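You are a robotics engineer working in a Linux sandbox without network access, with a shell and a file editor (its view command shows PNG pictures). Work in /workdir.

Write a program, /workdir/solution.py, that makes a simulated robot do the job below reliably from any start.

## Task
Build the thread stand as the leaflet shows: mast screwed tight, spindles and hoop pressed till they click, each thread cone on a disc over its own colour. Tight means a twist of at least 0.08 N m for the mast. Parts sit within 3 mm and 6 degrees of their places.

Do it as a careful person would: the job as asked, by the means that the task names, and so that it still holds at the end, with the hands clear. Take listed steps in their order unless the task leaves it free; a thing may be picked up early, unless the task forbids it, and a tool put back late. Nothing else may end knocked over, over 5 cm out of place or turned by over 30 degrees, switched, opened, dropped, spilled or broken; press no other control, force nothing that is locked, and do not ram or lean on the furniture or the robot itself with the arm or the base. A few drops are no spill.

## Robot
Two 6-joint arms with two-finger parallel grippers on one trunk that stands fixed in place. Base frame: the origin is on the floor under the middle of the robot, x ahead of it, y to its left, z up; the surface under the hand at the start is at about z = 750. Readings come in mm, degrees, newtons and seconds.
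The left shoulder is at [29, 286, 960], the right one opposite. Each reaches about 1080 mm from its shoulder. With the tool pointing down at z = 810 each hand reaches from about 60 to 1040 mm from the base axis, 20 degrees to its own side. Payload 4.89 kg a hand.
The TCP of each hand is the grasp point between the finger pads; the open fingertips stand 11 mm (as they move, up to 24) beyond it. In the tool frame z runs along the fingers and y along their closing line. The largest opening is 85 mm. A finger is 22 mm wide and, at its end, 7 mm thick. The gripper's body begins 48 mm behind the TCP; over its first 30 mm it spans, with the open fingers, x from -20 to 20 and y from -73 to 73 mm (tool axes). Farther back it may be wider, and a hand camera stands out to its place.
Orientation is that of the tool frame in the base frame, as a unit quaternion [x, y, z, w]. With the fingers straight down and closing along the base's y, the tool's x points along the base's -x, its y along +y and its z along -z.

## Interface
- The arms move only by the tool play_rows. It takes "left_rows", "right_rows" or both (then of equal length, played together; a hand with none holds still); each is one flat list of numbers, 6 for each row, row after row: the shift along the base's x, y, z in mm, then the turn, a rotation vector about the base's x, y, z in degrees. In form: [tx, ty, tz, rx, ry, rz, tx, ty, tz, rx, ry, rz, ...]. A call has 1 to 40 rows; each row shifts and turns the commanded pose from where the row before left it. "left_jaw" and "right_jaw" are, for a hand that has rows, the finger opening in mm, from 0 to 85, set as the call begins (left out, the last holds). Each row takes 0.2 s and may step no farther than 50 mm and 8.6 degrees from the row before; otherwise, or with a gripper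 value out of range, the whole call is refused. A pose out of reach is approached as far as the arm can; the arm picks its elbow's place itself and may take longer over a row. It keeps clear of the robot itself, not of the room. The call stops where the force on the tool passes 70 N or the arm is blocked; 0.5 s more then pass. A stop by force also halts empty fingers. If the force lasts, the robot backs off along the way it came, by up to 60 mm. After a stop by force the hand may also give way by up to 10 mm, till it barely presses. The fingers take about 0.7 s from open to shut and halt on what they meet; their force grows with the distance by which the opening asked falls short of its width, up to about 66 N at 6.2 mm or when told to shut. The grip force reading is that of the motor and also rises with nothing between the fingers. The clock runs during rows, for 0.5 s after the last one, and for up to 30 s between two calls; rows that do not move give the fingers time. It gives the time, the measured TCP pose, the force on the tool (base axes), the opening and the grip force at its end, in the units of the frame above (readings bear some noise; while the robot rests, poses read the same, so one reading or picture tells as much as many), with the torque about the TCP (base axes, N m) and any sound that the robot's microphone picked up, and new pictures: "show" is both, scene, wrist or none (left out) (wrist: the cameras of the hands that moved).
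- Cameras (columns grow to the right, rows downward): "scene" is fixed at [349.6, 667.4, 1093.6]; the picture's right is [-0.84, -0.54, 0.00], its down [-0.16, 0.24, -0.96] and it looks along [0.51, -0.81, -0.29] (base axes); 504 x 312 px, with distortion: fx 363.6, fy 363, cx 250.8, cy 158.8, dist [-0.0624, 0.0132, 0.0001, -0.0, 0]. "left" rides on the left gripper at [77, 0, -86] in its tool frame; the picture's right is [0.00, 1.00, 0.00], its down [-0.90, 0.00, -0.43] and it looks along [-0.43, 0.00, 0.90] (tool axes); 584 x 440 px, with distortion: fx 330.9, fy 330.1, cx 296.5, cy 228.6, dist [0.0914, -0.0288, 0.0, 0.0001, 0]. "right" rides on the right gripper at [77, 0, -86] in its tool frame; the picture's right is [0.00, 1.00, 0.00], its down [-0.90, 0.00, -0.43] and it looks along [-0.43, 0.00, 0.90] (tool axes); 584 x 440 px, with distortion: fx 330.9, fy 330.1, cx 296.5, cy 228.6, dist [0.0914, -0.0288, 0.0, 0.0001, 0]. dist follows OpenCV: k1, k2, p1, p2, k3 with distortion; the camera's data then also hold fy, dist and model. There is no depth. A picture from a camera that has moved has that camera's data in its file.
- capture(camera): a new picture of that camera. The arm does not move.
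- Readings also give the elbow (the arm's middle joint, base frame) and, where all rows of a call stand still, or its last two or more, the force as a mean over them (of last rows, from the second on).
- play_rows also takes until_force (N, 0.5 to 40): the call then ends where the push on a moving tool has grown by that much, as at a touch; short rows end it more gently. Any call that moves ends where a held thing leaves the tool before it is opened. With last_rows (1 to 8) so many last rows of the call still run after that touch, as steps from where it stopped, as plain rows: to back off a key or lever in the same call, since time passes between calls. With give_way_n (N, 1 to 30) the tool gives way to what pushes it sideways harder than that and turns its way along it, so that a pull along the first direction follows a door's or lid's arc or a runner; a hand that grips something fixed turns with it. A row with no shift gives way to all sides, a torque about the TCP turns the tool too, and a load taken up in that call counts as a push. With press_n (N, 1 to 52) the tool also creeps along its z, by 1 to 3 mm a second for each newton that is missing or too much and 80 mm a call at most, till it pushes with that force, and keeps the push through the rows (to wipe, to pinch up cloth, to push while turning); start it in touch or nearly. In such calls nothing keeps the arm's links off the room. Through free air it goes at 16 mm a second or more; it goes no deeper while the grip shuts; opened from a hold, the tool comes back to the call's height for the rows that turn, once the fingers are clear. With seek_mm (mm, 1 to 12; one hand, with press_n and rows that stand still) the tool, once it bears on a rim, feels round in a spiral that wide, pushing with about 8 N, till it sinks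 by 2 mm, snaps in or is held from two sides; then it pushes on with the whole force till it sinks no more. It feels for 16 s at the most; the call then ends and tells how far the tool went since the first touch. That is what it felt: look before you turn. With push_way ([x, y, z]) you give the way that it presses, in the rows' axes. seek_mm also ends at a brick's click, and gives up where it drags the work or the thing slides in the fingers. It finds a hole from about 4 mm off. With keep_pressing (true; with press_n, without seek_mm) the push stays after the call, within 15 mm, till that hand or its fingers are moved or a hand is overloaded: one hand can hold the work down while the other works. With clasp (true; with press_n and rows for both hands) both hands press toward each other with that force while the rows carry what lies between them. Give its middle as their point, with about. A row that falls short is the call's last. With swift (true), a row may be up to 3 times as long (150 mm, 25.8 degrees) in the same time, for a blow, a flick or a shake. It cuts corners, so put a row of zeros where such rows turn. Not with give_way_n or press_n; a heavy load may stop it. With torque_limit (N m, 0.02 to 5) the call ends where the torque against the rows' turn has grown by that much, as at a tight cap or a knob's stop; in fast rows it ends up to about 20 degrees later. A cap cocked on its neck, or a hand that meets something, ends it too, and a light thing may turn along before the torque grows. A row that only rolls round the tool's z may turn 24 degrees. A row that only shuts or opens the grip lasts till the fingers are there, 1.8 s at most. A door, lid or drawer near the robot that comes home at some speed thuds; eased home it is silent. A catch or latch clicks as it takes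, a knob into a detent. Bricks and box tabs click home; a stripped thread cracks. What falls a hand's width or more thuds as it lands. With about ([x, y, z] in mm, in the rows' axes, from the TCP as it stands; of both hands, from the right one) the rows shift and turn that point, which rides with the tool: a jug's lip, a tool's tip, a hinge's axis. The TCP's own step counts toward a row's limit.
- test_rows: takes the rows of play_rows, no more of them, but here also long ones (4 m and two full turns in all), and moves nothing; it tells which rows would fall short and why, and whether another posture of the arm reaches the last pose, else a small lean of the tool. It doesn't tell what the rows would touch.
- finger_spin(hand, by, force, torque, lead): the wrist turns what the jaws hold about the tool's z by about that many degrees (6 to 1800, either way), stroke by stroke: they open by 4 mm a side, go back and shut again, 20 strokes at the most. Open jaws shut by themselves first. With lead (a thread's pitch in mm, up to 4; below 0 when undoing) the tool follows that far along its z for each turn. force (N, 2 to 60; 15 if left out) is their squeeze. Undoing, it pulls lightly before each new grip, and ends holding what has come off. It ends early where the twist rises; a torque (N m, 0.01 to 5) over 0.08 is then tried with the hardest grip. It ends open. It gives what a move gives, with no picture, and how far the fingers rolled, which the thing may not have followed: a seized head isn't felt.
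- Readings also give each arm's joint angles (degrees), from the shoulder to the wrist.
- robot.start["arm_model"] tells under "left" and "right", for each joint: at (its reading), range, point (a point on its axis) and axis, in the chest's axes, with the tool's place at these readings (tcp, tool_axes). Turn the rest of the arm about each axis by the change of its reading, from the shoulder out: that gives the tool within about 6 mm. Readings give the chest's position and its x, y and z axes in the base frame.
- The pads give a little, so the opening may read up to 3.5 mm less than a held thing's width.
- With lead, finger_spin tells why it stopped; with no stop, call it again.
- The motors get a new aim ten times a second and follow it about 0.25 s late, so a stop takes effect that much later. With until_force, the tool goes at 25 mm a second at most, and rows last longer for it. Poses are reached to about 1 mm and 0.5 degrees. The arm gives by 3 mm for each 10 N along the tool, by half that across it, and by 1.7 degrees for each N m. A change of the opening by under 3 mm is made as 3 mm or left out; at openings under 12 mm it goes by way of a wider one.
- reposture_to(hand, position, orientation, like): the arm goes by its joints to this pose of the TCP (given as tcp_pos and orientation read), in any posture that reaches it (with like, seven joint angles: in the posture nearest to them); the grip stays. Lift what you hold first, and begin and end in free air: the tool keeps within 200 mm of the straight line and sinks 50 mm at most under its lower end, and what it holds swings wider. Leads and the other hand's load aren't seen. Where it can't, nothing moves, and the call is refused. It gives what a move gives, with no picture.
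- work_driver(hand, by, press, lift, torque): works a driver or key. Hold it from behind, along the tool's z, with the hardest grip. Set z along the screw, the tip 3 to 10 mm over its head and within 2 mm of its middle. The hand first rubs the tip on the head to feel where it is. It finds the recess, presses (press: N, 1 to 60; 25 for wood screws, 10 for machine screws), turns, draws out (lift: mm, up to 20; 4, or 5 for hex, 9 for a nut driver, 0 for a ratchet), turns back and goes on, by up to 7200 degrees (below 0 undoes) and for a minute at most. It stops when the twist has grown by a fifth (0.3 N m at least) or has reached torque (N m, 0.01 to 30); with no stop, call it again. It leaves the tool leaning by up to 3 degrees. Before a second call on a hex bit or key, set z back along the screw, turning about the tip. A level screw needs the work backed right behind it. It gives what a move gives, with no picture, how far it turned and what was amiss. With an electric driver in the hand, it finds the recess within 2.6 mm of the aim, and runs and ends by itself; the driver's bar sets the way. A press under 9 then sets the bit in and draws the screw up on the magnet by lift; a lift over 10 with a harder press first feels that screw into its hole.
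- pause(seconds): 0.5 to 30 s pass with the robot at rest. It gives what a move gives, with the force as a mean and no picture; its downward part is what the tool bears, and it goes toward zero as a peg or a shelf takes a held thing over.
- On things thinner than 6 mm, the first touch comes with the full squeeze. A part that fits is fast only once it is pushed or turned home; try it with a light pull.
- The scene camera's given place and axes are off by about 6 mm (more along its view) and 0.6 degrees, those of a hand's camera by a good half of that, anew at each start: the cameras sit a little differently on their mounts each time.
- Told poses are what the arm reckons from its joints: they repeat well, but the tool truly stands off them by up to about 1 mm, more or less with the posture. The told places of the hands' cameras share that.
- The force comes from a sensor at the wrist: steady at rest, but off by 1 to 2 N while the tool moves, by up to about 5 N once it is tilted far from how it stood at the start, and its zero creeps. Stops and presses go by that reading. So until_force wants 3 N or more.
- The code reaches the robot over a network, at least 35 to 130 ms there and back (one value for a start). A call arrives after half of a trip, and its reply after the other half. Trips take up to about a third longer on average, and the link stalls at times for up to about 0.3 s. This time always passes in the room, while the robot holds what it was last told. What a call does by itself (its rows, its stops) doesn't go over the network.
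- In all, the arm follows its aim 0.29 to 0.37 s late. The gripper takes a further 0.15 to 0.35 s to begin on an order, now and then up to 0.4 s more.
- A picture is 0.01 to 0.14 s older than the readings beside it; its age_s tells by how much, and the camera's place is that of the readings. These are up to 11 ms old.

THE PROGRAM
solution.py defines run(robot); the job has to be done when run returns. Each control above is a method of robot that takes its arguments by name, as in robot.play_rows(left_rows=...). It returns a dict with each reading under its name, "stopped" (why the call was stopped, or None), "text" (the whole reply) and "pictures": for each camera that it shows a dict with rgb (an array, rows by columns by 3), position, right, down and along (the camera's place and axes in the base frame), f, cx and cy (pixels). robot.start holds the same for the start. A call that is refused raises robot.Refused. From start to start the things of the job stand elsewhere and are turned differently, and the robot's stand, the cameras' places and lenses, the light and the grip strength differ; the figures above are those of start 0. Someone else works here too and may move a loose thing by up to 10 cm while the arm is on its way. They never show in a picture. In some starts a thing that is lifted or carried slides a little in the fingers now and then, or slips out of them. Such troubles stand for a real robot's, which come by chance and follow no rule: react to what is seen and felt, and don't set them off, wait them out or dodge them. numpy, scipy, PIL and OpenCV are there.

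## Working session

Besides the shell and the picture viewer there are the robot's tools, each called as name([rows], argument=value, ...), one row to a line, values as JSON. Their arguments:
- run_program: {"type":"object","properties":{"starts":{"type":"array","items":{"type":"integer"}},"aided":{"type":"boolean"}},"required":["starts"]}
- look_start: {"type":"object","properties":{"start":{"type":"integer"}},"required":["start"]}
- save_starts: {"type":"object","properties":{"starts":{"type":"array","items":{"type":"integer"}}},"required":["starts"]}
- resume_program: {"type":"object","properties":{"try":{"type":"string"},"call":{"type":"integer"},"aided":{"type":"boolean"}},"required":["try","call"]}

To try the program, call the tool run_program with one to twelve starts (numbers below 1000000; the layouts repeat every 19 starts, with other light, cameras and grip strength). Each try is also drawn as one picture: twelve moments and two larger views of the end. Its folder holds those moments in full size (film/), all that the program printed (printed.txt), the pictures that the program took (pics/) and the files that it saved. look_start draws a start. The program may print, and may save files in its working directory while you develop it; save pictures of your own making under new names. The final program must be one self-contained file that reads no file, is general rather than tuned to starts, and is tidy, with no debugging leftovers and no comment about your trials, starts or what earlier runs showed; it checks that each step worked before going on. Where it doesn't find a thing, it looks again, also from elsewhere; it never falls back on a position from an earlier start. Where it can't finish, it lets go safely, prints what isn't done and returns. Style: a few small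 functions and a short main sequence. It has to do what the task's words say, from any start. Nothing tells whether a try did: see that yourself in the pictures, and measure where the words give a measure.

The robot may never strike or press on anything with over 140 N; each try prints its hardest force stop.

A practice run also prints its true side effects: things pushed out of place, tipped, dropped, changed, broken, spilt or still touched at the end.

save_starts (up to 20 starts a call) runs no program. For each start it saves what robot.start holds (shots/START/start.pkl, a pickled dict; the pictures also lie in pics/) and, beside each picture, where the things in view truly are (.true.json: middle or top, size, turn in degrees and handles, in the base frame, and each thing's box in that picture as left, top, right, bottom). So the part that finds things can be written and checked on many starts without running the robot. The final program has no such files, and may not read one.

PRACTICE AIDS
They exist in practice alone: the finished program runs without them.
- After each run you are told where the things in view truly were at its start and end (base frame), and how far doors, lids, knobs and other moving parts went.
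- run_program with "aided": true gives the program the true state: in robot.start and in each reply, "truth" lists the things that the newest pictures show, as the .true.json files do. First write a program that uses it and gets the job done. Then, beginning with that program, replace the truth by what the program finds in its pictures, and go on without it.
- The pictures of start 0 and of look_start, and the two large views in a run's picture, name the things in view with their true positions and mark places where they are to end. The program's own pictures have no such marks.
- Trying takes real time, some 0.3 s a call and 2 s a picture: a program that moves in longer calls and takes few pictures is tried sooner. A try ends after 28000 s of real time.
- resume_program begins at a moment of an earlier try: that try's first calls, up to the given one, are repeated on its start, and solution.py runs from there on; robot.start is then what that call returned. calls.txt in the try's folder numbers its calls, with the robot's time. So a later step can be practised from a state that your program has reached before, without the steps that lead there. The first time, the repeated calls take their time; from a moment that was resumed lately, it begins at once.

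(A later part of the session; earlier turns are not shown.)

View /workdir/runs/022_start97/film.png

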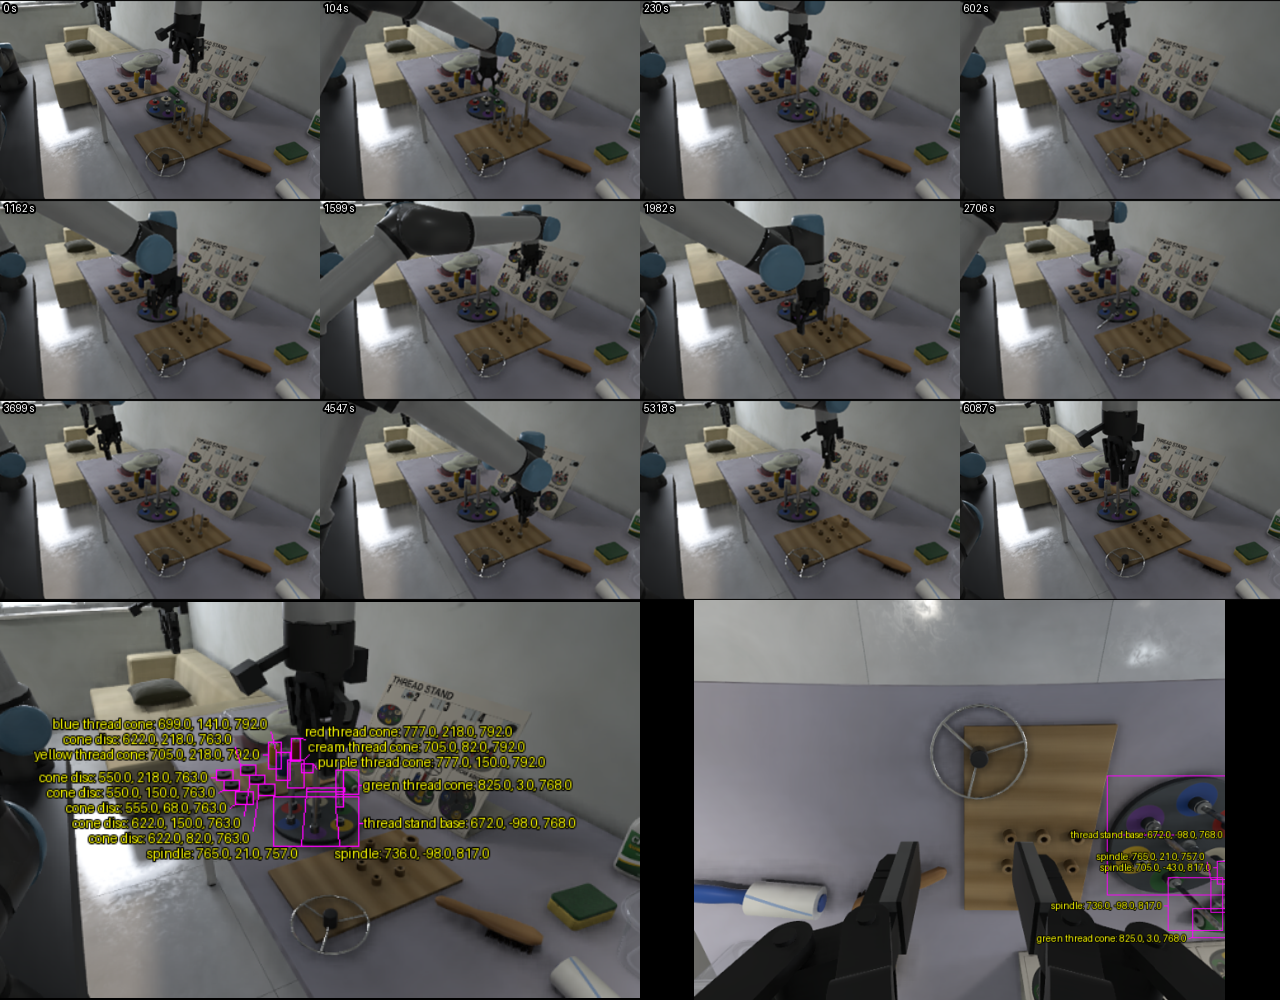

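```bash
cd /workdir; wc -l src/*.py; cat src/a_head.py src/b_parts.py src/c_see.py
```

```text
   66 src/a_head.py
  137 src/b_parts.py
  139 src/c_see.py
  254 src/d_find.py
  176 src/e_arm.py
  540 src/f_job.py
 1312 total
"""Builds the thread stand: mast, six spindles, six discs, six cones by colour, hoop.

Lengths are mm, angles degrees, forces N. Every part is a turned shape that is found by laying its
outline on the edges in the hand cameras' pictures. A pose is a pair (position, rotation).
"""
import copy
import itertools

import cv2
import numpy as np
from scipy.optimize import least_squares
from scipy.spatial.transform import Rotation as Rot

UP = np.array([0., 0., 1.])
TABLE, TRAY = 750., 758.
PLAY = 16
FAINT = .2


class Trouble(Exception):
    """A step did not work."""


def unit(v):
    return v / np.maximum(np.linalg.norm(v, axis=-1, keepdims=True), 1e-9)


def grid(*ranges):
    return np.stack(np.meshgrid(*ranges, indexing='ij'), -1).reshape(-1, len(ranges)).astype(float)


def turn(vector):
    return Rot.from_rotvec(vector, degrees=True)


def spin(heading):
    return turn(np.multiply.outer(heading, UP))


def level(heading):
    return spin(heading).apply([1, 0, 0])


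def swing(axis):
    """The shortest turn that takes the vertical to an axis."""
    return Rot.from_quat([-axis[1], axis[0], 0, 1.000001 + axis[2]])


def lean(axis):
    return np.degrees(np.arccos(np.clip(axis[..., 2], -1, 1)))


def pointing(heading, tilt=0.):
    """The fingers down, tilted forward, and then turned to a heading."""
    return spin(heading) * turn(np.multiply.outer(180. - tilt, [0, 1, 0]))


def heading_of(tool):
    q = (tool * pointing(0).inv()).as_quat(canonical=True)
    return np.degrees(2 * np.arctan2(q[..., 2], q[..., 3]))


def inverse(pose):
    return -pose[1].inv().apply(pose[0]), pose[1].inv()


# ---------------------------------------------------------------- the parts

def circle(centre, radius, count):
    """Points on a level circle, and its tangents there."""
    angles = np.arange(count) * 360 / count
    return centre + radius * level(angles), level(angles + 90)


class Shape:
    """A turned part, given by the (height, radius) corners of its profile from foot to top.

    rings are further circles that show on it; marks are edges that repeat every period degrees.
    It is gripped from its top at the height grip, from its side at one of the heights waists. On the stand its
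    foot begins to engage entry above its seat and rests, before it is screwed, pressed or let slide,
    rest above it. It stands on one of floors, and counts as seen from a likeness of match on.
    """

    def __init__(self, name, profile, rings=(), marks=(), period=10, grip=0, waists=(), entry=0, rest=0,
                 floors=(TRAY, TABLE), match=.5):
        self.name, self.profile, self.period = name, np.array(profile, np.float32), period
        self.grip, self.waists, self.entry, self.rest, self.floors, self.match = grip, waists, entry, rest, floors, match
        self.height, self.radius = float(profile[-1][0]), float(max(r for _, r in [*profile, *rings]))
        self.width = 2 * np.interp(grip, *self.profile.T)
        self.marks = [np.vstack(arrays) for arrays in zip(*marks, (np.zeros((0, 3)),) * 2)]
        edges = []
        for z, r in [*profile, *rings]:
            count = int(np.clip(r, 16, 48))
            edges += [(z, r, (k + .5) * 2 * np.pi / count, 0, 0) for k in range(count)]
        for (z0, r0), (z1, r1) in zip(profile, profile[1:]):
            count = int((z1 - z0) / 4)
            edges += [(z0 + (z1 - z0) * t, r0 + (r1 - r0) * t, 0, side, (r1 - r0) / (z1 - z0))
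                      for t in (np.arange(count) + .5) / max(count, 1) for side in (-1, 1)]
        self.edges = np.array(edges, np.float32)
        low, ring = self.edges[:, 0] < self.height / 2, self.edges[:, 3] == 0
        self.ends, self.tip = (low & ring, ~low & ring), ~ring & (self.edges[:, 0] > self.height - 11)
        walls = [(z, np.interp(z, *self.profile.T)) for z in np.arange(self.height - 10, 0, -10)]
        self.cloud = np.vstack([circle(z * UP, r, int(np.clip(r * .7, 6, 40)))[0] for z, r in [*profile, *rings, *walls]])

    def outline(self, foot, axis, eye, pick=slice(None)):
        """Edge points and tangents as seen from eye, and which are in sight, for many poses at once."""
        z, r, angle, side, slope = self.edges[pick].T
        foot, axis = np.float32(foot), np.float32(axis)
        to_eye = np.float32(eye) - foot
        high = (to_eye * axis).sum(-1, keepdims=True)
        far = np.linalg.norm(to_eye - high * axis, axis=-1, keepdims=True)
        u = unit(to_eye - high * axis)
        frame = np.stack([u, np.cross(axis, u), axis], -2)
        graze = (r + slope * (high - z)) / np.maximum(far, 1e-3)
        angle = angle + side * np.arccos(np.clip(graze, -1, 1))
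        cos, sin, ring = np.cos(angle), np.sin(angle), 1 - side * side
        points = np.stack([r * cos, r * sin, z + 0 * cos], -1)
        tangents = np.stack([slope * cos - ring * sin, slope * sin + ring * cos, side * side + 0 * cos], -1)
        seen = (ring > 0) | (np.abs(graze) < 1)
        ray = unit(np.stack([far, 0 * far, high], -1) - points)
        for step in (1.5, 5, 12, 25, 50):
            x, y, h = np.moveaxis(points + step * ray, -1, 0)
            seen &= np.hypot(x, y) > np.interp(h, *self.profile.T, left=0, right=0) - .2
        return foot[..., None, :] + points @ frame, tangents @ frame, seen


PLATE = 14.5
SOCKETS = 64 * level(60. * np.arange(6))
PATCHES = [circle(69 * way + PLATE * UP, 26, 40) for way in unit(SOCKETS)]
SPOKES = [(np.outer(np.arange(18, 60, 4), level(a)) + side * level(a + 90) + 4.2 * UP, np.tile(level(a), (11, 1)))
          for a in (0, 120, 240) for side in (-1.8, 1.8)]

BASE = Shape('base', [(0, 100), (PLATE, 100), (PLATE + .1, 12), (28, 12)], marks=PATCHES, period=60, grip=28, match=.3)
MAST = Shape('mast', [(0, 7.8), (170, 7.8), (170.1, 4), (179.5, 4), (181, 2.7)],
             grip=126, waists=(80, 55, 30), entry=8, rest=8, floors=(TRAY, TABLE, TABLE + PLATE), match=.33)
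SPINDLE = Shape('spindle', [(0, 4), (10.9, 4), (11, 9), (14.3, 9), (14.4, 3.9), (97.5, 3.9), (102, 2)],
                grip=76, waists=(34, 46, 28), entry=11, rest=6, floors=(TRAY + 4,), match=.25)
DISC = Shape('disc', [(0, 21), (10, 21)], [(10, 4.8)], grip=6, entry=87, rest=28, match=.55)
CONE = Shape('cone', [(0, 21), (6, 21), (6.1, 17.7), (58, 16.8), (61, 10), (69, 10)], [(69, 4.7)],
             grip=52, waists=(18,), entry=77, match=.42)
HOOP = Shape('hoop', [(0, 12), (25, 12)], [(4.2, 62.2), (4.2, 65.4)], marks=SPOKES, period=120,
             grip=20, entry=12, rest=1.5, match=.45)
RODS = MAST, SPINDLE


class Part:
    """A shape at a pose, which is that of the middle of its foot. A cone has its patch's number as colour."""

    def __init__(self, shape, foot, rotation=Rot.identity(), colour=None):
        self.shape, self.foot, self.rotation, self.colour = shape, np.array(foot, float), rotation, colour
        self.pose, self.axis = (self.foot, rotation), rotation.apply(UP)
        self.middle = self.foot + self.axis * shape.height / 2

    def points(self, local):
        return self.foot + self.rotation.apply(local)

    def carried(self, pose):
        """The part, given in the axes of that pose, in the outer axes."""
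        return Part(self.shape, pose[0] + pose[1].apply(self.foot), pose[1] * self.rotation, self.colour)

    def moved(self, change):
        """Shifted by change[:3] and turned about its middle by change[3:]."""
        foot = self.middle + change[:3] + turn(change[3:]).apply(self.foot - self.middle)
        return Part(self.shape, foot, turn(change[3:]) * self.rotation, self.colour)

    def raised(self, height):
        return self.moved(np.r_[height * UP, 0, 0, 0])

    def turned(self, angle):
        return self.moved(np.r_[0, 0, 0, angle * self.axis])

    def marks(self):
        points, tangents = self.shape.marks
        return self.points(points), self.rotation.apply(tangents), np.ones(len(points), bool)

    def outline(self, eye):
        return [np.concatenate(pair) for pair in zip(self.shape.outline(self.foot, self.axis, eye), self.marks())]

    def cloud(self):
        return self.points(self.shape.cloud)


def hand_boxes(opening):
    """The gripper as boxes in the tool frame, each as (lowest corner, highest corner), fingers first."""
    y, tip = opening / 2, fingertip(opening)
    finger = [((-11, y, tip - 12), (11, y + 9, tip)), ((-11, y, tip - 38), (11, y + 14, tip - 12)),
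              ((-19, y + 3, tip - 58), (19, y + 31, tip - 38)), ((-19, y + 3, -62), (19, 48 + y * .6, tip - 58))]
    fingers = [box for a, b in finger for box in ((a, b), ((a[0], -b[1], a[2]), (b[0], -a[1], b[2])))]
    body = [((-20, -61 - y * .28, -100), (20, 61 + y * .28, -48)), ((-38, -27, -190), (38, 27, -78)),
            ((-27, -38, -190), (27, 38, -78)), ((-54, -18, -118), (-30, 18, -81)), ((38, -14, -112), (97, 14, -80))]
    return np.array(fingers + body, float)


def lattice(boxes, count=2):
    """Points throughout boxes; with a count of 2 their corners."""
    return np.vstack([grid(*np.linspace(*box, count).T) for box in boxes])


def fingertip(opening):
    """How far the fingertips stand beyond the TCP."""
    return np.sqrt(57 ** 2 - (opening / 2 - 5) ** 2) - 32.5


# ---------------------------------------------------------------- seeing

class View:
    """A hand camera's picture, with its edge directions and with the fingers masked out."""

    def __init__(self, picture, pose, opening, mount):
        self.picture, self.pose = picture, pose
        self.lens = np.array([[picture['f'], 0, picture['cx']], [0, picture['fy'], picture['cy']], [0, 0, 1]])
        raw = np.dstack([picture['rgb'], np.full(picture['rgb'].shape[:2], 255, np.uint8)])
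        raw = cv2.undistort(raw, self.lens, np.array(picture['dist']))
        self.image = cv2.GaussianBlur(np.float32(raw[..., :3]), (0, 0), .7)
        self.image *= 120 / np.percentile(self.image, 70)
        self.free = np.float32(cv2.erode(raw[..., 3], np.ones((5, 5))) > 250)
        self.remount(mount)
        for box in hand_boxes(opening)[:8]:
            self.hide(pose[0] + pose[1].apply(lattice([box])))
        gx, gy = (cv2.Sobel(self.image, -1, k, 1 - k) / 8 for k in (1, 0))
        power = (gx * gx + gy * gy).sum(2)
        noise = 3 * np.median(power) + 2
        grain = np.dstack([(gy * gy - gx * gx).sum(2), -2 * (gx * gy).sum(2)]) / (power + noise)[..., None]
        self.fine, self.coarse = (cv2.GaussianBlur(np.float32(grain), (0, 0), blur) for blur in (.5, 1.6))

    def remount(self, mount):
        """Corrects the camera's told place by a shift and a turn in its own axes."""
        axes = Rot.from_matrix([self.picture[k] for k in ('right', 'down', 'along')])
        self.eye = self.picture['position'] + axes.inv().apply(mount[:3])
        self.matrix = (self.lens @ (turn(mount[3:]) * axes).as_matrix()).T

    def riding(self):
        """The same view in the axes of the tool."""
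        view = copy.copy(self)
        view.eye, view.matrix = self.pose[1].inv().apply(self.eye - self.pose[0]), self.pose[1].as_matrix().T @ self.matrix
        return view

    def project(self, points):
        q = (points - self.eye.astype(points.dtype)) @ self.matrix.astype(points.dtype)
        return q[..., :2] / np.maximum(q[..., 2:], 5)

    def sample(self, image, uv):
        count, depth = uv.size // 2, image.shape[2:]
        values = cv2.remap(image, np.resize(np.float32(uv), (count // 256 + 1, 256, 2)), None, cv2.INTER_LINEAR)
        return values.reshape(-1, *depth)[:count].reshape(uv.shape[:-1] + depth)

    def hide(self, points):
        hull = cv2.convexHull(np.int32(np.round(self.project(points))))
        cv2.fillConvexPoly(self.free, hull, 0)
        cv2.polylines(self.free, [hull], True, 0, 4)

    def without(self, parts):
        """The same view with these parts masked out."""
        view = copy.copy(self)
        view.free = self.free.copy()
        for part in parts:
            view.hide(part.cloud())
        return view

    def signs(self, colour):
        """Where the picture has about this colour or, with none given, where it has edges."""
        if colour is None:
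            return np.float32(cv2.blur(np.linalg.norm(self.fine, axis=2), (9, 9)) > .3)
        return cv2.dilate(np.float32(np.linalg.norm(tint(self.image) - tint(colour), axis=2) < .16), np.ones((5, 5)))


def tint(colour):
    """A colour without its brightness."""
    return unit(np.asarray(colour) + 10.)


def colour_at(points, views):
    """The median colour over the last but one axis of points and over the views that show them."""
    colours = [np.where(view.sample(view.free, uv)[..., None] > .9, view.sample(view.image, uv), np.nan)
               for view in views for uv in [view.project(points)]]
    return np.ma.median(np.ma.masked_invalid(np.concatenate(colours, -2)), -2).filled(255)


def likeness(outline, views, sharpness='fine'):
    """How well the pictures' edges run along outline(eye): 1 at best, about 0 by chance."""
    total = weight = 0
    for view in views:
        points, tangents, seen = outline(view.eye)
        uv = view.project(points)
        du, dv = np.moveaxis(view.project(points + tangents) - uv, -1, 0)
        grain, free = view.sample(getattr(view, sharpness), uv), view.sample(view.free, uv)
        length = np.hypot(du, dv) + 1e-6
        total += (seen * free * (grain[..., 0] * (du * du - dv * dv) + grain[..., 1] * 2 * du * dv) / length).sum(-1)
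        weight += (seen * (.15 + .85 * free) * length).sum(-1)
    return total / (weight + 1e-6)


def nearest_edges(view, points, tangents, seen, reach):
    """For each outline point the edge pixel across it, the direction across and a weight."""
    uv = view.project(points)
    along = unit(view.project(points + tangents) - uv)
    across = along[:, ::-1] * [1, -1]
    steps = np.arange(-reach - 1, reach + 1.01, .5)
    line = uv[:, None] + steps[:, None] * across[:, None]
    profile = sum(view.sample(view.image, line + k * along[:, None]) for k in (-1.2, 0, 1.2)) / 3
    slope = np.linalg.norm(profile[:, 2:] - profile[:, :-2], axis=2)
    before, here, after = slope[:, :-2], slope[:, 1:-1], slope[:, 2:]
    peak = (here >= before) & (here >= after)
    best = np.arange(len(uv)), np.argmax(here * peak * np.exp(-(steps[2:-2] / reach) ** 2), 1)
    a, b, c = before[best], here[best], after[best]
    offset = steps[2:-2][best[1]] + .25 * np.clip((a - c) / np.minimum(a - 2 * b + c, -1e-6), -1, 1)
    weight = seen * view.sample(view.free, uv) * peak[best] * np.clip((b - 1.5) / 5, 0, 1)
    return uv + offset[:, None] * across, across, weight


def fit_edges(outline, views, ways, reaches):
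    """The change, made up of the rows of ways, that lays outline(change, view) on the pictures' edges."""
    x = np.zeros(len(ways))
    for reach in reaches:
        edges = [nearest_edges(view, *outline(x @ ways, view), reach) for view in views]

        def misses(x):
            points = [outline(x @ ways, view)[0] for view in views]
            return np.concatenate([((view.project(p) - uv) * across).sum(1) * weight
                                   for view, p, (uv, across, weight) in zip(views, points, edges)] + [x])

        def slopes(x):
            here = misses(x)
            return np.transpose([(misses(x + step) - here) / .05 for step in np.eye(len(x)) * .05])

        x = least_squares(misses, x, slopes, loss='soft_l1', f_scale=reach / 8, max_nfev=4).x
    return x @ ways


def freedom(*spreads):
    """Ways to move: how far a part is expected to shift along and turn about x, y and z."""
    return np.diag(spreads)[np.flatnonzero(spreads)]


def refine(part, views, ways, reaches=(4, 2.5, 1.5)):
    return part.moved(fit_edges(lambda change, view: part.moved(change).outline(view.eye), views, ways, reaches))


def is_seen(part, views, match=FAINT):
    return likeness(part.outline, views) > match
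```

```bash
cd /workdir; cat src/d_find.py
```

```text
# ---------------------------------------------------------------- finding

def scores(shape, feet, axes, views, pick=slice(None), sharpness='coarse'):
    """The likeness of the picked edges of a shape at each of many poses."""
    return np.concatenate([likeness(lambda eye: shape.outline(feet[k:k + 4000], axes[k:k + 4000], eye, pick), views, sharpness)
                           for k in range(0, len(feet), 4000)] + [[]])


def end_scores(shape, feet, axes, views, sharpness):
    """The likeness with the weight on foot and top."""
    picks = zip((*shape.ends, slice(None)), (.25, .25, .5))
    return sum(weight * scores(shape, feet, axes, views, pick, sharpness) for pick, weight in picks)


def rod_sides(shape, middles, axes, span, eye):
    """Points along a span of each of many rods, their axes there, and the ways from there to a side as seen from eye."""
    axes = np.float32(axes)[:, None]
    points = np.float32(middles)[:, None] + np.arange(-span / 2, span / 2 + 1, 8, np.float32)[:, None] * axes
    return points, axes, unit(np.cross(axes, points - np.float32(eye))) * np.float32(shape.width / 2)


def ridge_scores(shape, middles, axes, span, views):
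    """How much rods differ from what lies on their two sides, and how alike that is: unlike a tray's edge."""
    total = weight = 0
    for view in views:
        points, _, sides = rod_sides(shape, middles, axes, span, view.eye)
        uv = view.project(points)
        side = view.project(points + sides) - uv
        clear, free = side + 2 * unit(side), view.sample(view.free, uv)
        left, right, *body = (view.sample(view.image, uv + step) for step in (-clear, clear, -.6 * side, 0, .6 * side))
        contrast = sum(np.linalg.norm(colour - (left + right) / 2, axis=-1) for colour in body) / 3
        step = .7 * np.linalg.norm(left - right, axis=-1)
        total += (free * (contrast - step) / (contrast + step + 10)).sum(-1)
        weight += (.3 + .7 * free).sum(-1)
    return total / weight


def rod_scores(shape, middles, axes, span, views):
    """The same together with how well both sides show as edges."""
    def side(way, eye):
        points, tangents, sides = rod_sides(shape, middles, axes, span, eye)
        return points + way * sides, tangents, 1

    edges = np.minimum(*(likeness(lambda eye: side(way, eye), views, 'coarse') for way in (-1, 1)))
    return ridge_scores(shape, middles, axes, span, views) + edges / 2


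def is_real(part, views):
    """Whether the pictures bear a fitted part out. Straight edges mimic a thin or lying rod, so that has to stand out too."""
    shape, lies = part.shape, part.shape in RODS and lean(part.axis) > 45
    if not is_seen(part, views, shape.match + .09 * lies):
        return False
    return not (lies or shape is SPINDLE) or ridge_scores(shape, [part.middle], [part.axis], .7 * shape.height, views)[0] > .1 + .12 * lies


def best_apart(shape, feet, axes, score, count, gap):
    """The parts at the poses that score best, no two of them within a gap of each other."""
    found, middles = [], feet + axes * shape.height / 2
    while np.isfinite(score).any() and len(found) < count:
        best = np.argmax(score)
        found.append(Part(shape, feet[best], swing(axes[best])))
        score = np.where(np.linalg.norm(middles - middles[best], axis=1) > gap, score, -np.inf)
    return found


def best_poses(shape, feet, axes, views, count):
    """The parts that match best among these poses."""
    keep = np.argsort(-scores(shape, feet, axes, views, slice(None, None, 5)))[:4000]
    return best_apart(shape, feet[keep], axes[keep], scores(shape, feet[keep], axes[keep], views), count, 15)


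def orient(part, views):
    """The part turned about its axis so that its marks match."""
    if len(part.shape.marks[0]) == 0:
        return part
    angles = np.arange(-part.shape.period / 2, part.shape.period / 2, 2)
    return max(map(part.turned, angles), key=lambda p: likeness(lambda eye: p.marks(), views, 'coarse'))


def directions(leans, step):
    return np.vstack([spin(np.linspace(0, 360, int(360 * np.sin(np.radians(a)) / step) + 1, endpoint=False))
                      .apply(turn([0, a, 0]).apply(UP)) for a in leans])


def resting_poses(shape, spots, floors, axes, signs=()):
    """Poses in which the shape rests on a floor; with signs, as (view, map), only where most of them show one."""
    heights, radii = shape.profile.T
    rises = np.max((shape.height / 2 - heights) * axes[:, 2:] + radii * np.hypot(*axes[:, :2].T)[:, None], 1).round(1)
    feet, turned = [], []
    for floor, rise in itertools.product(floors, np.unique(rises)):
        middles = np.c_[spots, np.full(len(spots), floor + rise)]
        if signs:
            middles = middles[sum(view.sample(view.free * (2 * sign - 1), view.project(middles)) for view, sign in signs) > .5]
        for axis in axes[rises == rise]:
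            feet.append(np.float32(middles - axis * shape.height / 2))
            turned.append(np.tile(np.float32(axis), (len(middles), 1)))
    return np.vstack(feet), np.vstack(turned)


def spots_round(centre, radius, step=3):
    spots = grid(*[np.arange(-radius, radius + 1, step)] * 2)
    return centre[:2] + spots[np.hypot(*spots.T) <= radius]


def find_base(view, like):
    """What looks most like the base in a picture, turned nearest to like."""
    poses = resting_poses(BASE, spots_round(np.array([750, 0]), 340, 4), [TABLE], UP[None])
    bases = [orient(Part(BASE, plate.foot, like), [view]) for plate in best_poses(BASE, *poses, [view], 4)]
    bases = [refine(base, [view], freedom(5, 5, 3, 0, 0, 3), (6, 3, 2)) for base in bases]
    return max(bases, key=lambda base: likeness(base.outline, [view]))


def calibrate(base, mount, views, doubt):
    """The base and the camera's true place on its mount, fitted together to views from all round."""
    def outline(change, view):
        view.remount(mount + change[6:])
        return base.moved(change[:6]).outline(view.eye)

    base = Part(BASE, [*base.foot[:2], TABLE], base.rotation)
    change = fit_edges(outline, views, doubt * freedom(10, 10, 0, 0, 0, 5, 8, 8, 12, 1, 1, 1), (9, 6, 3, 2, 1.5))
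    for view in views:
        view.remount(mount + change[6:])
    return base.moved(change[:6]), mount + change[6:]


def patch_colours(base, views):
    spots = np.stack([circle(69 * way + PLATE * UP, 21, 12)[0] for way in unit(SOCKETS)])
    return colour_at(base.points(spots.reshape(-1, 3)).reshape(spots.shape), views)


def cone_colour(cone, views, colours):
    """The number of the patch that has the colour of this cone's thread."""
    thread = cone.points(np.vstack([circle(z * UP, 10, 6)[0] for z in (25, 35, 45)]))
    return int(np.argmin(np.linalg.norm(tint(colours) - tint(colour_at(thread, views)), axis=1)))


def overlap(a, b):
    """Whether two fitted parts claim the same room."""
    spines = [p.points(np.outer(np.linspace(.1, .9, 12) * p.shape.height, UP)) for p in (a, b)]
    gap = np.linalg.norm(spines[0][:, None] - spines[1], axis=2).min()
    return gap < max(.38 * (a.shape.width + b.shape.width), 7)


def settle(part, views):
    """The part fitted to the views: upright on a floor, unless it matches clearly better when tipped."""
    shape = part.shape
    if shape in (DISC, HOOP) and part.foot[2] < TRAY + 5:
        poses = resting_poses(shape, spots_round(part.middle, 6, 1.5), shape.floors, directions((0, 5, 10, 16, 22), 6))
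        part = best_poses(shape, *poses, views, 1)[0]
    tipped = refine(orient(part, views), views, freedom(3, 3, 1.5, 8, 8, 3 * (shape is HOOP)))
    uprights = [Part(shape, [*tipped.middle[:2], floor], swing(tipped.axis).inv() * tipped.rotation) for floor in shape.floors]
    uprights = [refine(upright, views, freedom(2, 2, 0, 0, 0, 0), (2, 1.5)) for upright in uprights]
    upright = max(uprights, key=lambda upright: likeness(upright.outline, views))
    is_tipped = max(np.radians(lean(tipped.axis)) * max(2 * shape.radius, shape.height), abs(upright.foot - tipped.foot)[2]) > 6
    return tipped if is_tipped and likeness(tipped.outline, views) > likeness(upright.outline, views) + .04 else upright


def varied(middles, axes, *ranges):
    """The poses of lying rods, each shifted along, aside and up and turned by a yaw and a pitch in all these ways."""
    along, aside, up, yaw, pitch = grid(*ranges).T[..., None, None]
    across = unit(np.cross(UP, axes))
    turned = unit(axes + np.tan(np.radians(yaw)) * across + np.tan(np.radians(pitch)) * np.cross(axes, across))
    return (middles + along * turned + aside * across + up * UP).reshape(-1, 3), turned.reshape(-1, 3)


def best_lines(score, shape, middles, axes, span, views, count):
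    """The poses at which a span of rod scores best and is not sunk in the table."""
    able = np.flatnonzero(middles[:, 2] - np.abs(axes[:, 2]) * span / 2 > TABLE + shape.width / 2 - 2)
    able = able[np.argsort(-score(shape, middles[able], axes[able], span, views))[:count]]
    return middles[able], axes[able]


def fit_ends(shape, middle, axis, views):
    """The best rod along a line, either way round, and no lower than the table."""
    along, way = grid(np.arange(-40, 41), [1, -1]).T[..., None]
    feet, axes = middle + (along - way * shape.height / 2) * axis, way * axis
    score = end_scores(shape, feet, axes, views, 'fine') + .2 * scores(shape, feet, axes, views, shape.tip, 'fine')
    rod = refine(best_apart(shape, feet, axes, score, 1, 0)[0], views, freedom(2, 2, 2, 3, 3, 3), (2.5, 1.5))
    return rod.raised(max(TABLE - rod.cloud()[:, 2].min(), 0))


def settle_rod(rod, views):
    """A rod that lies about level, fitted to the views from several pitches: first its sides, then its ends."""
    shape, steps, fits = rod.shape, np.arange(-4, 5), []
    for pitch in range(-24, 25, 8):
        line = rod.middle[None], rod.axis[None]
        for ranges in (([-24, -12, 0, 12, 24], 2 * steps, 4 * steps, 3 * steps, [pitch]), ([-8, 0, 8], .6 * steps, steps, steps, steps)):
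            line = best_lines(rod_scores, shape, *varied(*line, *ranges), .7 * shape.height, views, 1)
        for middle, axis in zip(*line):
            fit = fit_ends(shape, middle, axis, views)
            fits.append(fit_ends(shape, fit.middle, fit.axis, views))
    return max(fits, key=lambda fit: likeness(fit.outline, views) + .1 * scores(shape, [fit.foot], [fit.axis], views, shape.tip, 'fine')[0])


def lying_rods(shape, views, centre):
    """Rough matches for a rod that lies or leans on something round a place: short level pieces, drawn out to length."""
    spots = grid(np.arange(-220, 221, 15), np.arange(-220, 221, 3), TABLE + shape.width / 2 + np.arange(0, 37, 6))
    spots, span, poses = spots[np.hypot(*spots[:, :2].T) < 220], .7 * shape.height, []
    for heading in np.arange(0., 180, 9):
        pieces = spin(heading).apply(spots) + centre * [1, 1, 0], np.tile(level(heading), (len(spots), 1))
        pieces = best_lines(ridge_scores, shape, *pieces, 16, views, 100)
        poses.append(best_lines(ridge_scores, shape, *varied(*pieces, [-12, 0, 12], [0], [0], [-3, 0, 3], np.arange(-25, 26, 5)), span, views, 400))
    middles, axes = map(np.vstack, zip(*poses))
    score = rod_scores(shape, middles, axes, span, views)
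    return best_apart(shape, middles - axes * shape.height / 2, axes, np.where(score > .45, score, -np.inf), 5, shape.height / 2)


def resting_parts(shape, views, centre, count, floors, axes, signs=()):
    """The best matches for a part that rests on a floor round a place."""
    poses = resting_poses(shape, spots_round(centre, 230), floors, axes, signs)
    return [settle(part, views) for part in best_poses(shape, *poses, views, 2 * count + 4)]


def borne_out(parts, views, known):
    """Those of the parts that the pictures bear out and that are none of those known, the best first."""
    found = []
    for part in sorted(parts, key=lambda part: -likeness(part.outline, views)):
        if is_real(part, views) and not any(overlap(part, other) for other in found + known):
            found.append(part)
    return found


def find_parts(shape, views, centre, count, known, colours):
    """Up to count parts of a shape round a place: first those that stand, then those that lean or lie."""
    found = borne_out(resting_parts(shape, views, centre, count, shape.floors, UP[None]), views, known)[:count]
    axes = {CONE: directions((20, 35, 50, 65, 80, 93), 14), DISC: directions((0, 15, 30, 50), 15), HOOP: directions((7, 14), 6)}
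    for colour in range(6) if shape is CONE else [None] * (shape in axes):
        taken = [cone_colour(part, views, colours) for part in found if shape is CONE] + [part.colour for part in known]
        if len(found) < count and (colour is None or colour not in taken):
            left = count - len(found) if colour is None else 1
            signs = [(view, view.signs(None if colour is None else colours[colour])) for view in views]
            parts = resting_parts(shape, views, centre, left, (TABLE, TRAY, TABLE + PLATE), axes[shape], signs)
            found += borne_out(parts, views, found + known)[:left]
    for cone in found if shape is CONE else []:
        cone.colour = cone_colour(cone, views, colours)
    return found


def fit_load(load, views):
    """The load as views in the tool's axes show it, slid and swivelled between the pads, and how much better that matches."""
    def best_of(ways, sharpness):
        slide, swivel, aside = ways.T
        pad, turns = min(10, load.middle[2]) * UP, turn(np.outer(swivel, [0, 1, 0]))
        feet = pad + turns.apply(load.foot - pad - np.outer(slide, load.axis)) + np.outer(aside, [0, 1, 0])
        score = end_scores(shape, feet, turns.apply(load.axis), views, sharpness) - .003 * np.abs(ways) @ [1, 1 + 30 / shape.height, 1]
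        k = np.argmax(score)
        return score[k], ways[k], Part(shape, feet[k], turns[k] * load.rotation, load.colour)

    shape = load.shape
    reach = fingertip(shape.width) - load.points(shape.height * UP)[2]
    near = grid(np.arange(-2.5, 2.6, .5), np.arange(-1.25, 1.3, .25), np.arange(-1.5, 1.6, .5))
    rough = best_of(grid(np.arange(-6, reach - 3), np.arange(-36, 37), [-1, 0, 1]), 'coarse')[1]
    score, _, fitted = best_of(rough + near, 'fine')
    return fitted, score - best_of(near, 'fine')[0]
```

```bash
cd /workdir; cat src/e_arm.py
```

```text
# ---------------------------------------------------------------- moving

def between(start, end, step):
    """Poses in steps from start (left out) to end; the hand turns by way of heading 0, as its wrist must."""
    headings = [heading_of(pose[1]) for pose in (start, end)]
    leans = [(pose[1] * pointing(h).inv()).as_rotvec(degrees=True) for pose, h in zip((start, end), headings)]
    angle = abs(headings[1] - headings[0]) + np.linalg.norm(leans[1] - leans[0])
    count = int(max(np.linalg.norm(end[0] - start[0]) / step, angle / 8)) + 1
    places, tipped, turned = (np.linspace(a, b, count + 1)[1:] for a, b in ((start[0], end[0]), leans, headings))
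    return places, turn(tipped) * pointing(turned)


def raised(pose, height):
    return pose[0] + height * UP, pose[1]


def backed(pose, distance):
    return pose[0] - distance * pose[1].apply(UP), pose[1]


class Arm:
    """One arm with its hand and camera. load is the part that it holds, in the tool frame, and origin where it took that."""

    def __init__(self, robot, side):
        self.robot, self.side, self.reply = robot, side, robot.start
        self.sign = 1 if side == 'left' else -1
        self.shoulder = np.add(robot.start['chest position'], robot.start['arm_model'][side]['point'][0])
        self.mount, self.colours, self.load, self.origin, self.clicked = np.zeros(6), None, None, None, False

    def read(self, name):
        return np.array(self.reply[f'{self.side}_{name}'])

    @property
    def pose(self):
        return self.read('tcp_pos'), Rot.from_quat(self.read('orientation'))

    @property
    def opening(self):
        return float(np.clip(self.read('grip_width'), 0, 85))

    @property
    def held(self):
        return self.load.carried(self.pose)

    def cloud(self):
        return self.pose[0] + self.pose[1].apply(lattice(hand_boxes(self.opening), 4))

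    def call(self, control, **arguments):
        try:
            return getattr(self.robot, control)(**arguments)
        except self.robot.Refused as refusal:
            raise Trouble(f'{control} was refused: {refusal}') from refusal

    def look(self):
        picture = self.call('capture', camera=self.side)['pictures'][self.side]
        return View(picture, self.pose, self.opening, self.mount)

    def play(self, rows, jaw=None, **options):
        """Plays rows and tells why they were stopped, if they were."""
        options[f'{self.side}_rows'] = np.ravel(rows).tolist()
        if jaw is not None:
            options[f'{self.side}_jaw'] = float(np.clip(jaw, 0, 85))
        self.reply = self.call('play_rows', **options)
        self.clicked |= 'heard: snap' in self.reply['text']
        if self.load and self.opening < self.load.shape.width - 5:
            name, self.load = self.load.shape.name, None
            raise Trouble(f'the {name} slipped out of the fingers')
        return self.reply['stopped']

    def jaw(self, opening):
        self.play(np.zeros((6, 6)), opening)

    def follow(self, poses, step=35, jaw=None, **options):
        """Goes straight from pose to pose, with a halt at each; tells why it was stopped, if it was."""
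        rows, last = [], self.pose
        for pose in poses:
            for place, tool in zip(*between(last, pose, step)):
                rows.append(np.r_[place - last[0], (tool * last[1].inv()).as_rotvec(degrees=True)])
                last = place, tool
            rows += [np.zeros(6)] * 2
        for k in range(0, len(rows), 40):
            stopped = self.play(rows[k:k + 40], jaw, **options)
            if stopped:
                return stopped

    def move(self, *poses, **options):
        stopped = self.follow(poses, **options)
        if stopped or np.linalg.norm(self.pose[0] - poses[-1][0]) > 25:
            raise Trouble(f'the {self.side} hand did not get to its place: {stopped}')

    def feel(self, pose, step=4.5, force=5):
        """Goes slowly to a pose; True if it touched something on the way."""
        return bool(self.follow([pose], step, until_force=force))

    def wrist(self, places, tools):
        """The middles of the three wrist joints for these poses."""
        fingers = tools.apply(UP)
        last = places - 242 * fingers
        x, y = np.moveaxis(last - self.shoulder, -1, 0)[:2]
        across = level(np.degrees(np.arctan2(y, x) + self.sign * np.arcsin(127 / np.hypot(x, y))) + 90)
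        middle = last - 100 * unit(np.cross(fingers, across))
        return np.stack([middle + self.sign * 127 * across, middle, last], -2)

    def reaches(self, places, tools):
        stretch = np.linalg.norm(self.wrist(places, tools)[..., 0, :] - self.shoulder, axis=-1)
        return (stretch < 803) & (np.abs(heading_of(tools)) < 146) & (lean(-tools.apply(UP)) < 62)

    def within_reach(self, pose):
        """The pose, drawn toward the shoulder as far as need be."""
        way = unit((self.shoulder - pose[0]) * [1, 1, 0])
        return next((p for k in range(0, 400, 5) for p in [(pose[0] + k * way, pose[1])] if self.reaches(*p)), pose)

    def room(self, places, tools, opening, cloud, load=None):
        """For each pose the least distance of hand, wrist and load from the cloud's points and from the table."""
        cloud = cloud[np.linalg.norm(cloud - places[:, None], axis=2).min(0) < 400]
        cloud = np.vstack([cloud, np.zeros(3)])
        local = np.float32((cloud - places[:, None]) @ tools.as_matrix())
        boxes, wrist = np.float32(hand_boxes(opening)), self.wrist(places, tools)
        gaps = [np.linalg.norm(local - np.clip(local, *box), axis=2) for box in boxes]
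        gaps += [np.linalg.norm(cloud - wrist[:, k, None], axis=2) - 70 for k in range(3)]
        gaps += [places[:, 2:] + tools.as_matrix()[:, 2] @ lattice(boxes[4:]).T - TRAY,
                 wrist[..., 2] - 70 - TRAY]
        if load:
            x, y, z = np.moveaxis((local - load.foot) @ load.rotation.as_matrix(), -1, 0)
            gaps.append(np.max([np.hypot(x, y) - load.shape.radius, -z, z - load.shape.height], 0))
        return np.hstack(gaps).min(1)

    def travel(self, goal, cloud, jaw=None):
        """Goes up, across and down to a pose, on the shortest of some ways that has room."""
        start, best = self.pose, (-np.inf, None)
        top = max(start[0][2], goal[0][2])
        aside = np.cross(unit((goal[0] - start[0]) * [1, 1, 0]), UP)
        for rise, bend in sorted(grid([0, 30, 60, 100, 150], [0, 60, -60, 120, -120]), key=lambda w: w[0] + abs(w[1])):
            way = [self.within_reach(raised(pose, top + rise - pose[0][2])) for pose in (start, goal)]
            if bend:
                places, tools = between(*way, 5)
                way.insert(1, (places[len(places) * 2 // 3] + bend * aside, tools[len(places) * 2 // 3]))
            legs = [between(a, b, 12) for a, b in zip(way, way[1:])]
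            path = np.vstack([leg[0] for leg in legs]), Rot.concatenate([leg[1] for leg in legs])
            room = self.room(*path, max(jaw or 0, self.opening), cloud, self.load).min() - 100 * (not self.reaches(*path).all())
            best = max(best, (room, way), key=lambda option: option[0])
            if room > 12:
                break
        if best[0] < 2:
            raise Trouble(f'there is no free way for the {self.side} hand')
        way = [b for a, b in zip([start] + best[1], best[1]) if b is not best[1][0] or np.linalg.norm(a[0] - b[0]) > 1]
        self.move(*way, *([goal] if np.linalg.norm(way[-1][0] - goal[0]) > .1 else []), jaw=jaw)

    def relax(self, unloaded):
        """Gives way till the hand feels no more force than it did in free air."""
        for _ in range(4):
            force = self.read('ft_force') - unloaded
            if np.linalg.norm(force) < 6:
                return
            self.play([np.r_[force * [.15, .15, .35], 0, 0, 0], np.zeros(6), np.zeros(6)])

    def press(self, force, rock=0.):
        """Presses down with a force and eases off again. The arm yields outward, so it rocks round a point farther in."""
        unloaded, inward = self.read('ft_force'), 2 * unit((self.shoulder - self.pose[0]) * [1, 1, 0])
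        path = np.vstack([np.outer(np.arange(-10, 7).clip(0) / 6, inward)] + [circle(inward, 1, 14)[0], np.zeros((2, 3))] * bool(rock))
        self.play(np.pad(np.diff(rock * path, axis=0), ((0, 0), (0, 3))), press_n=force, push_way=[0, 0, -1])
        self.relax(unloaded)

    def grip(self, held):
        """Shuts the fingers on a part, which they centre."""
        shape = held.shape
        self.jaw(0 if shape.width < 20 else shape.width - 10)
        if not -4 < self.opening - shape.width < 3:
            raise Trouble(f'the fingers did not get hold of the {shape.name}')
        self.load, self.origin = held.moved(np.r_[0, -held.middle[1], 0, 0, 0, 0]), self.pose

    def let_go(self, back=70):
        """Opens the fingers and draws them away."""
        opening, self.load = (self.load.shape.width if self.load else self.opening) + PLAY, None
        self.jaw(opening)
        self.move(self.within_reach(backed(self.pose, back)), step=20)
```

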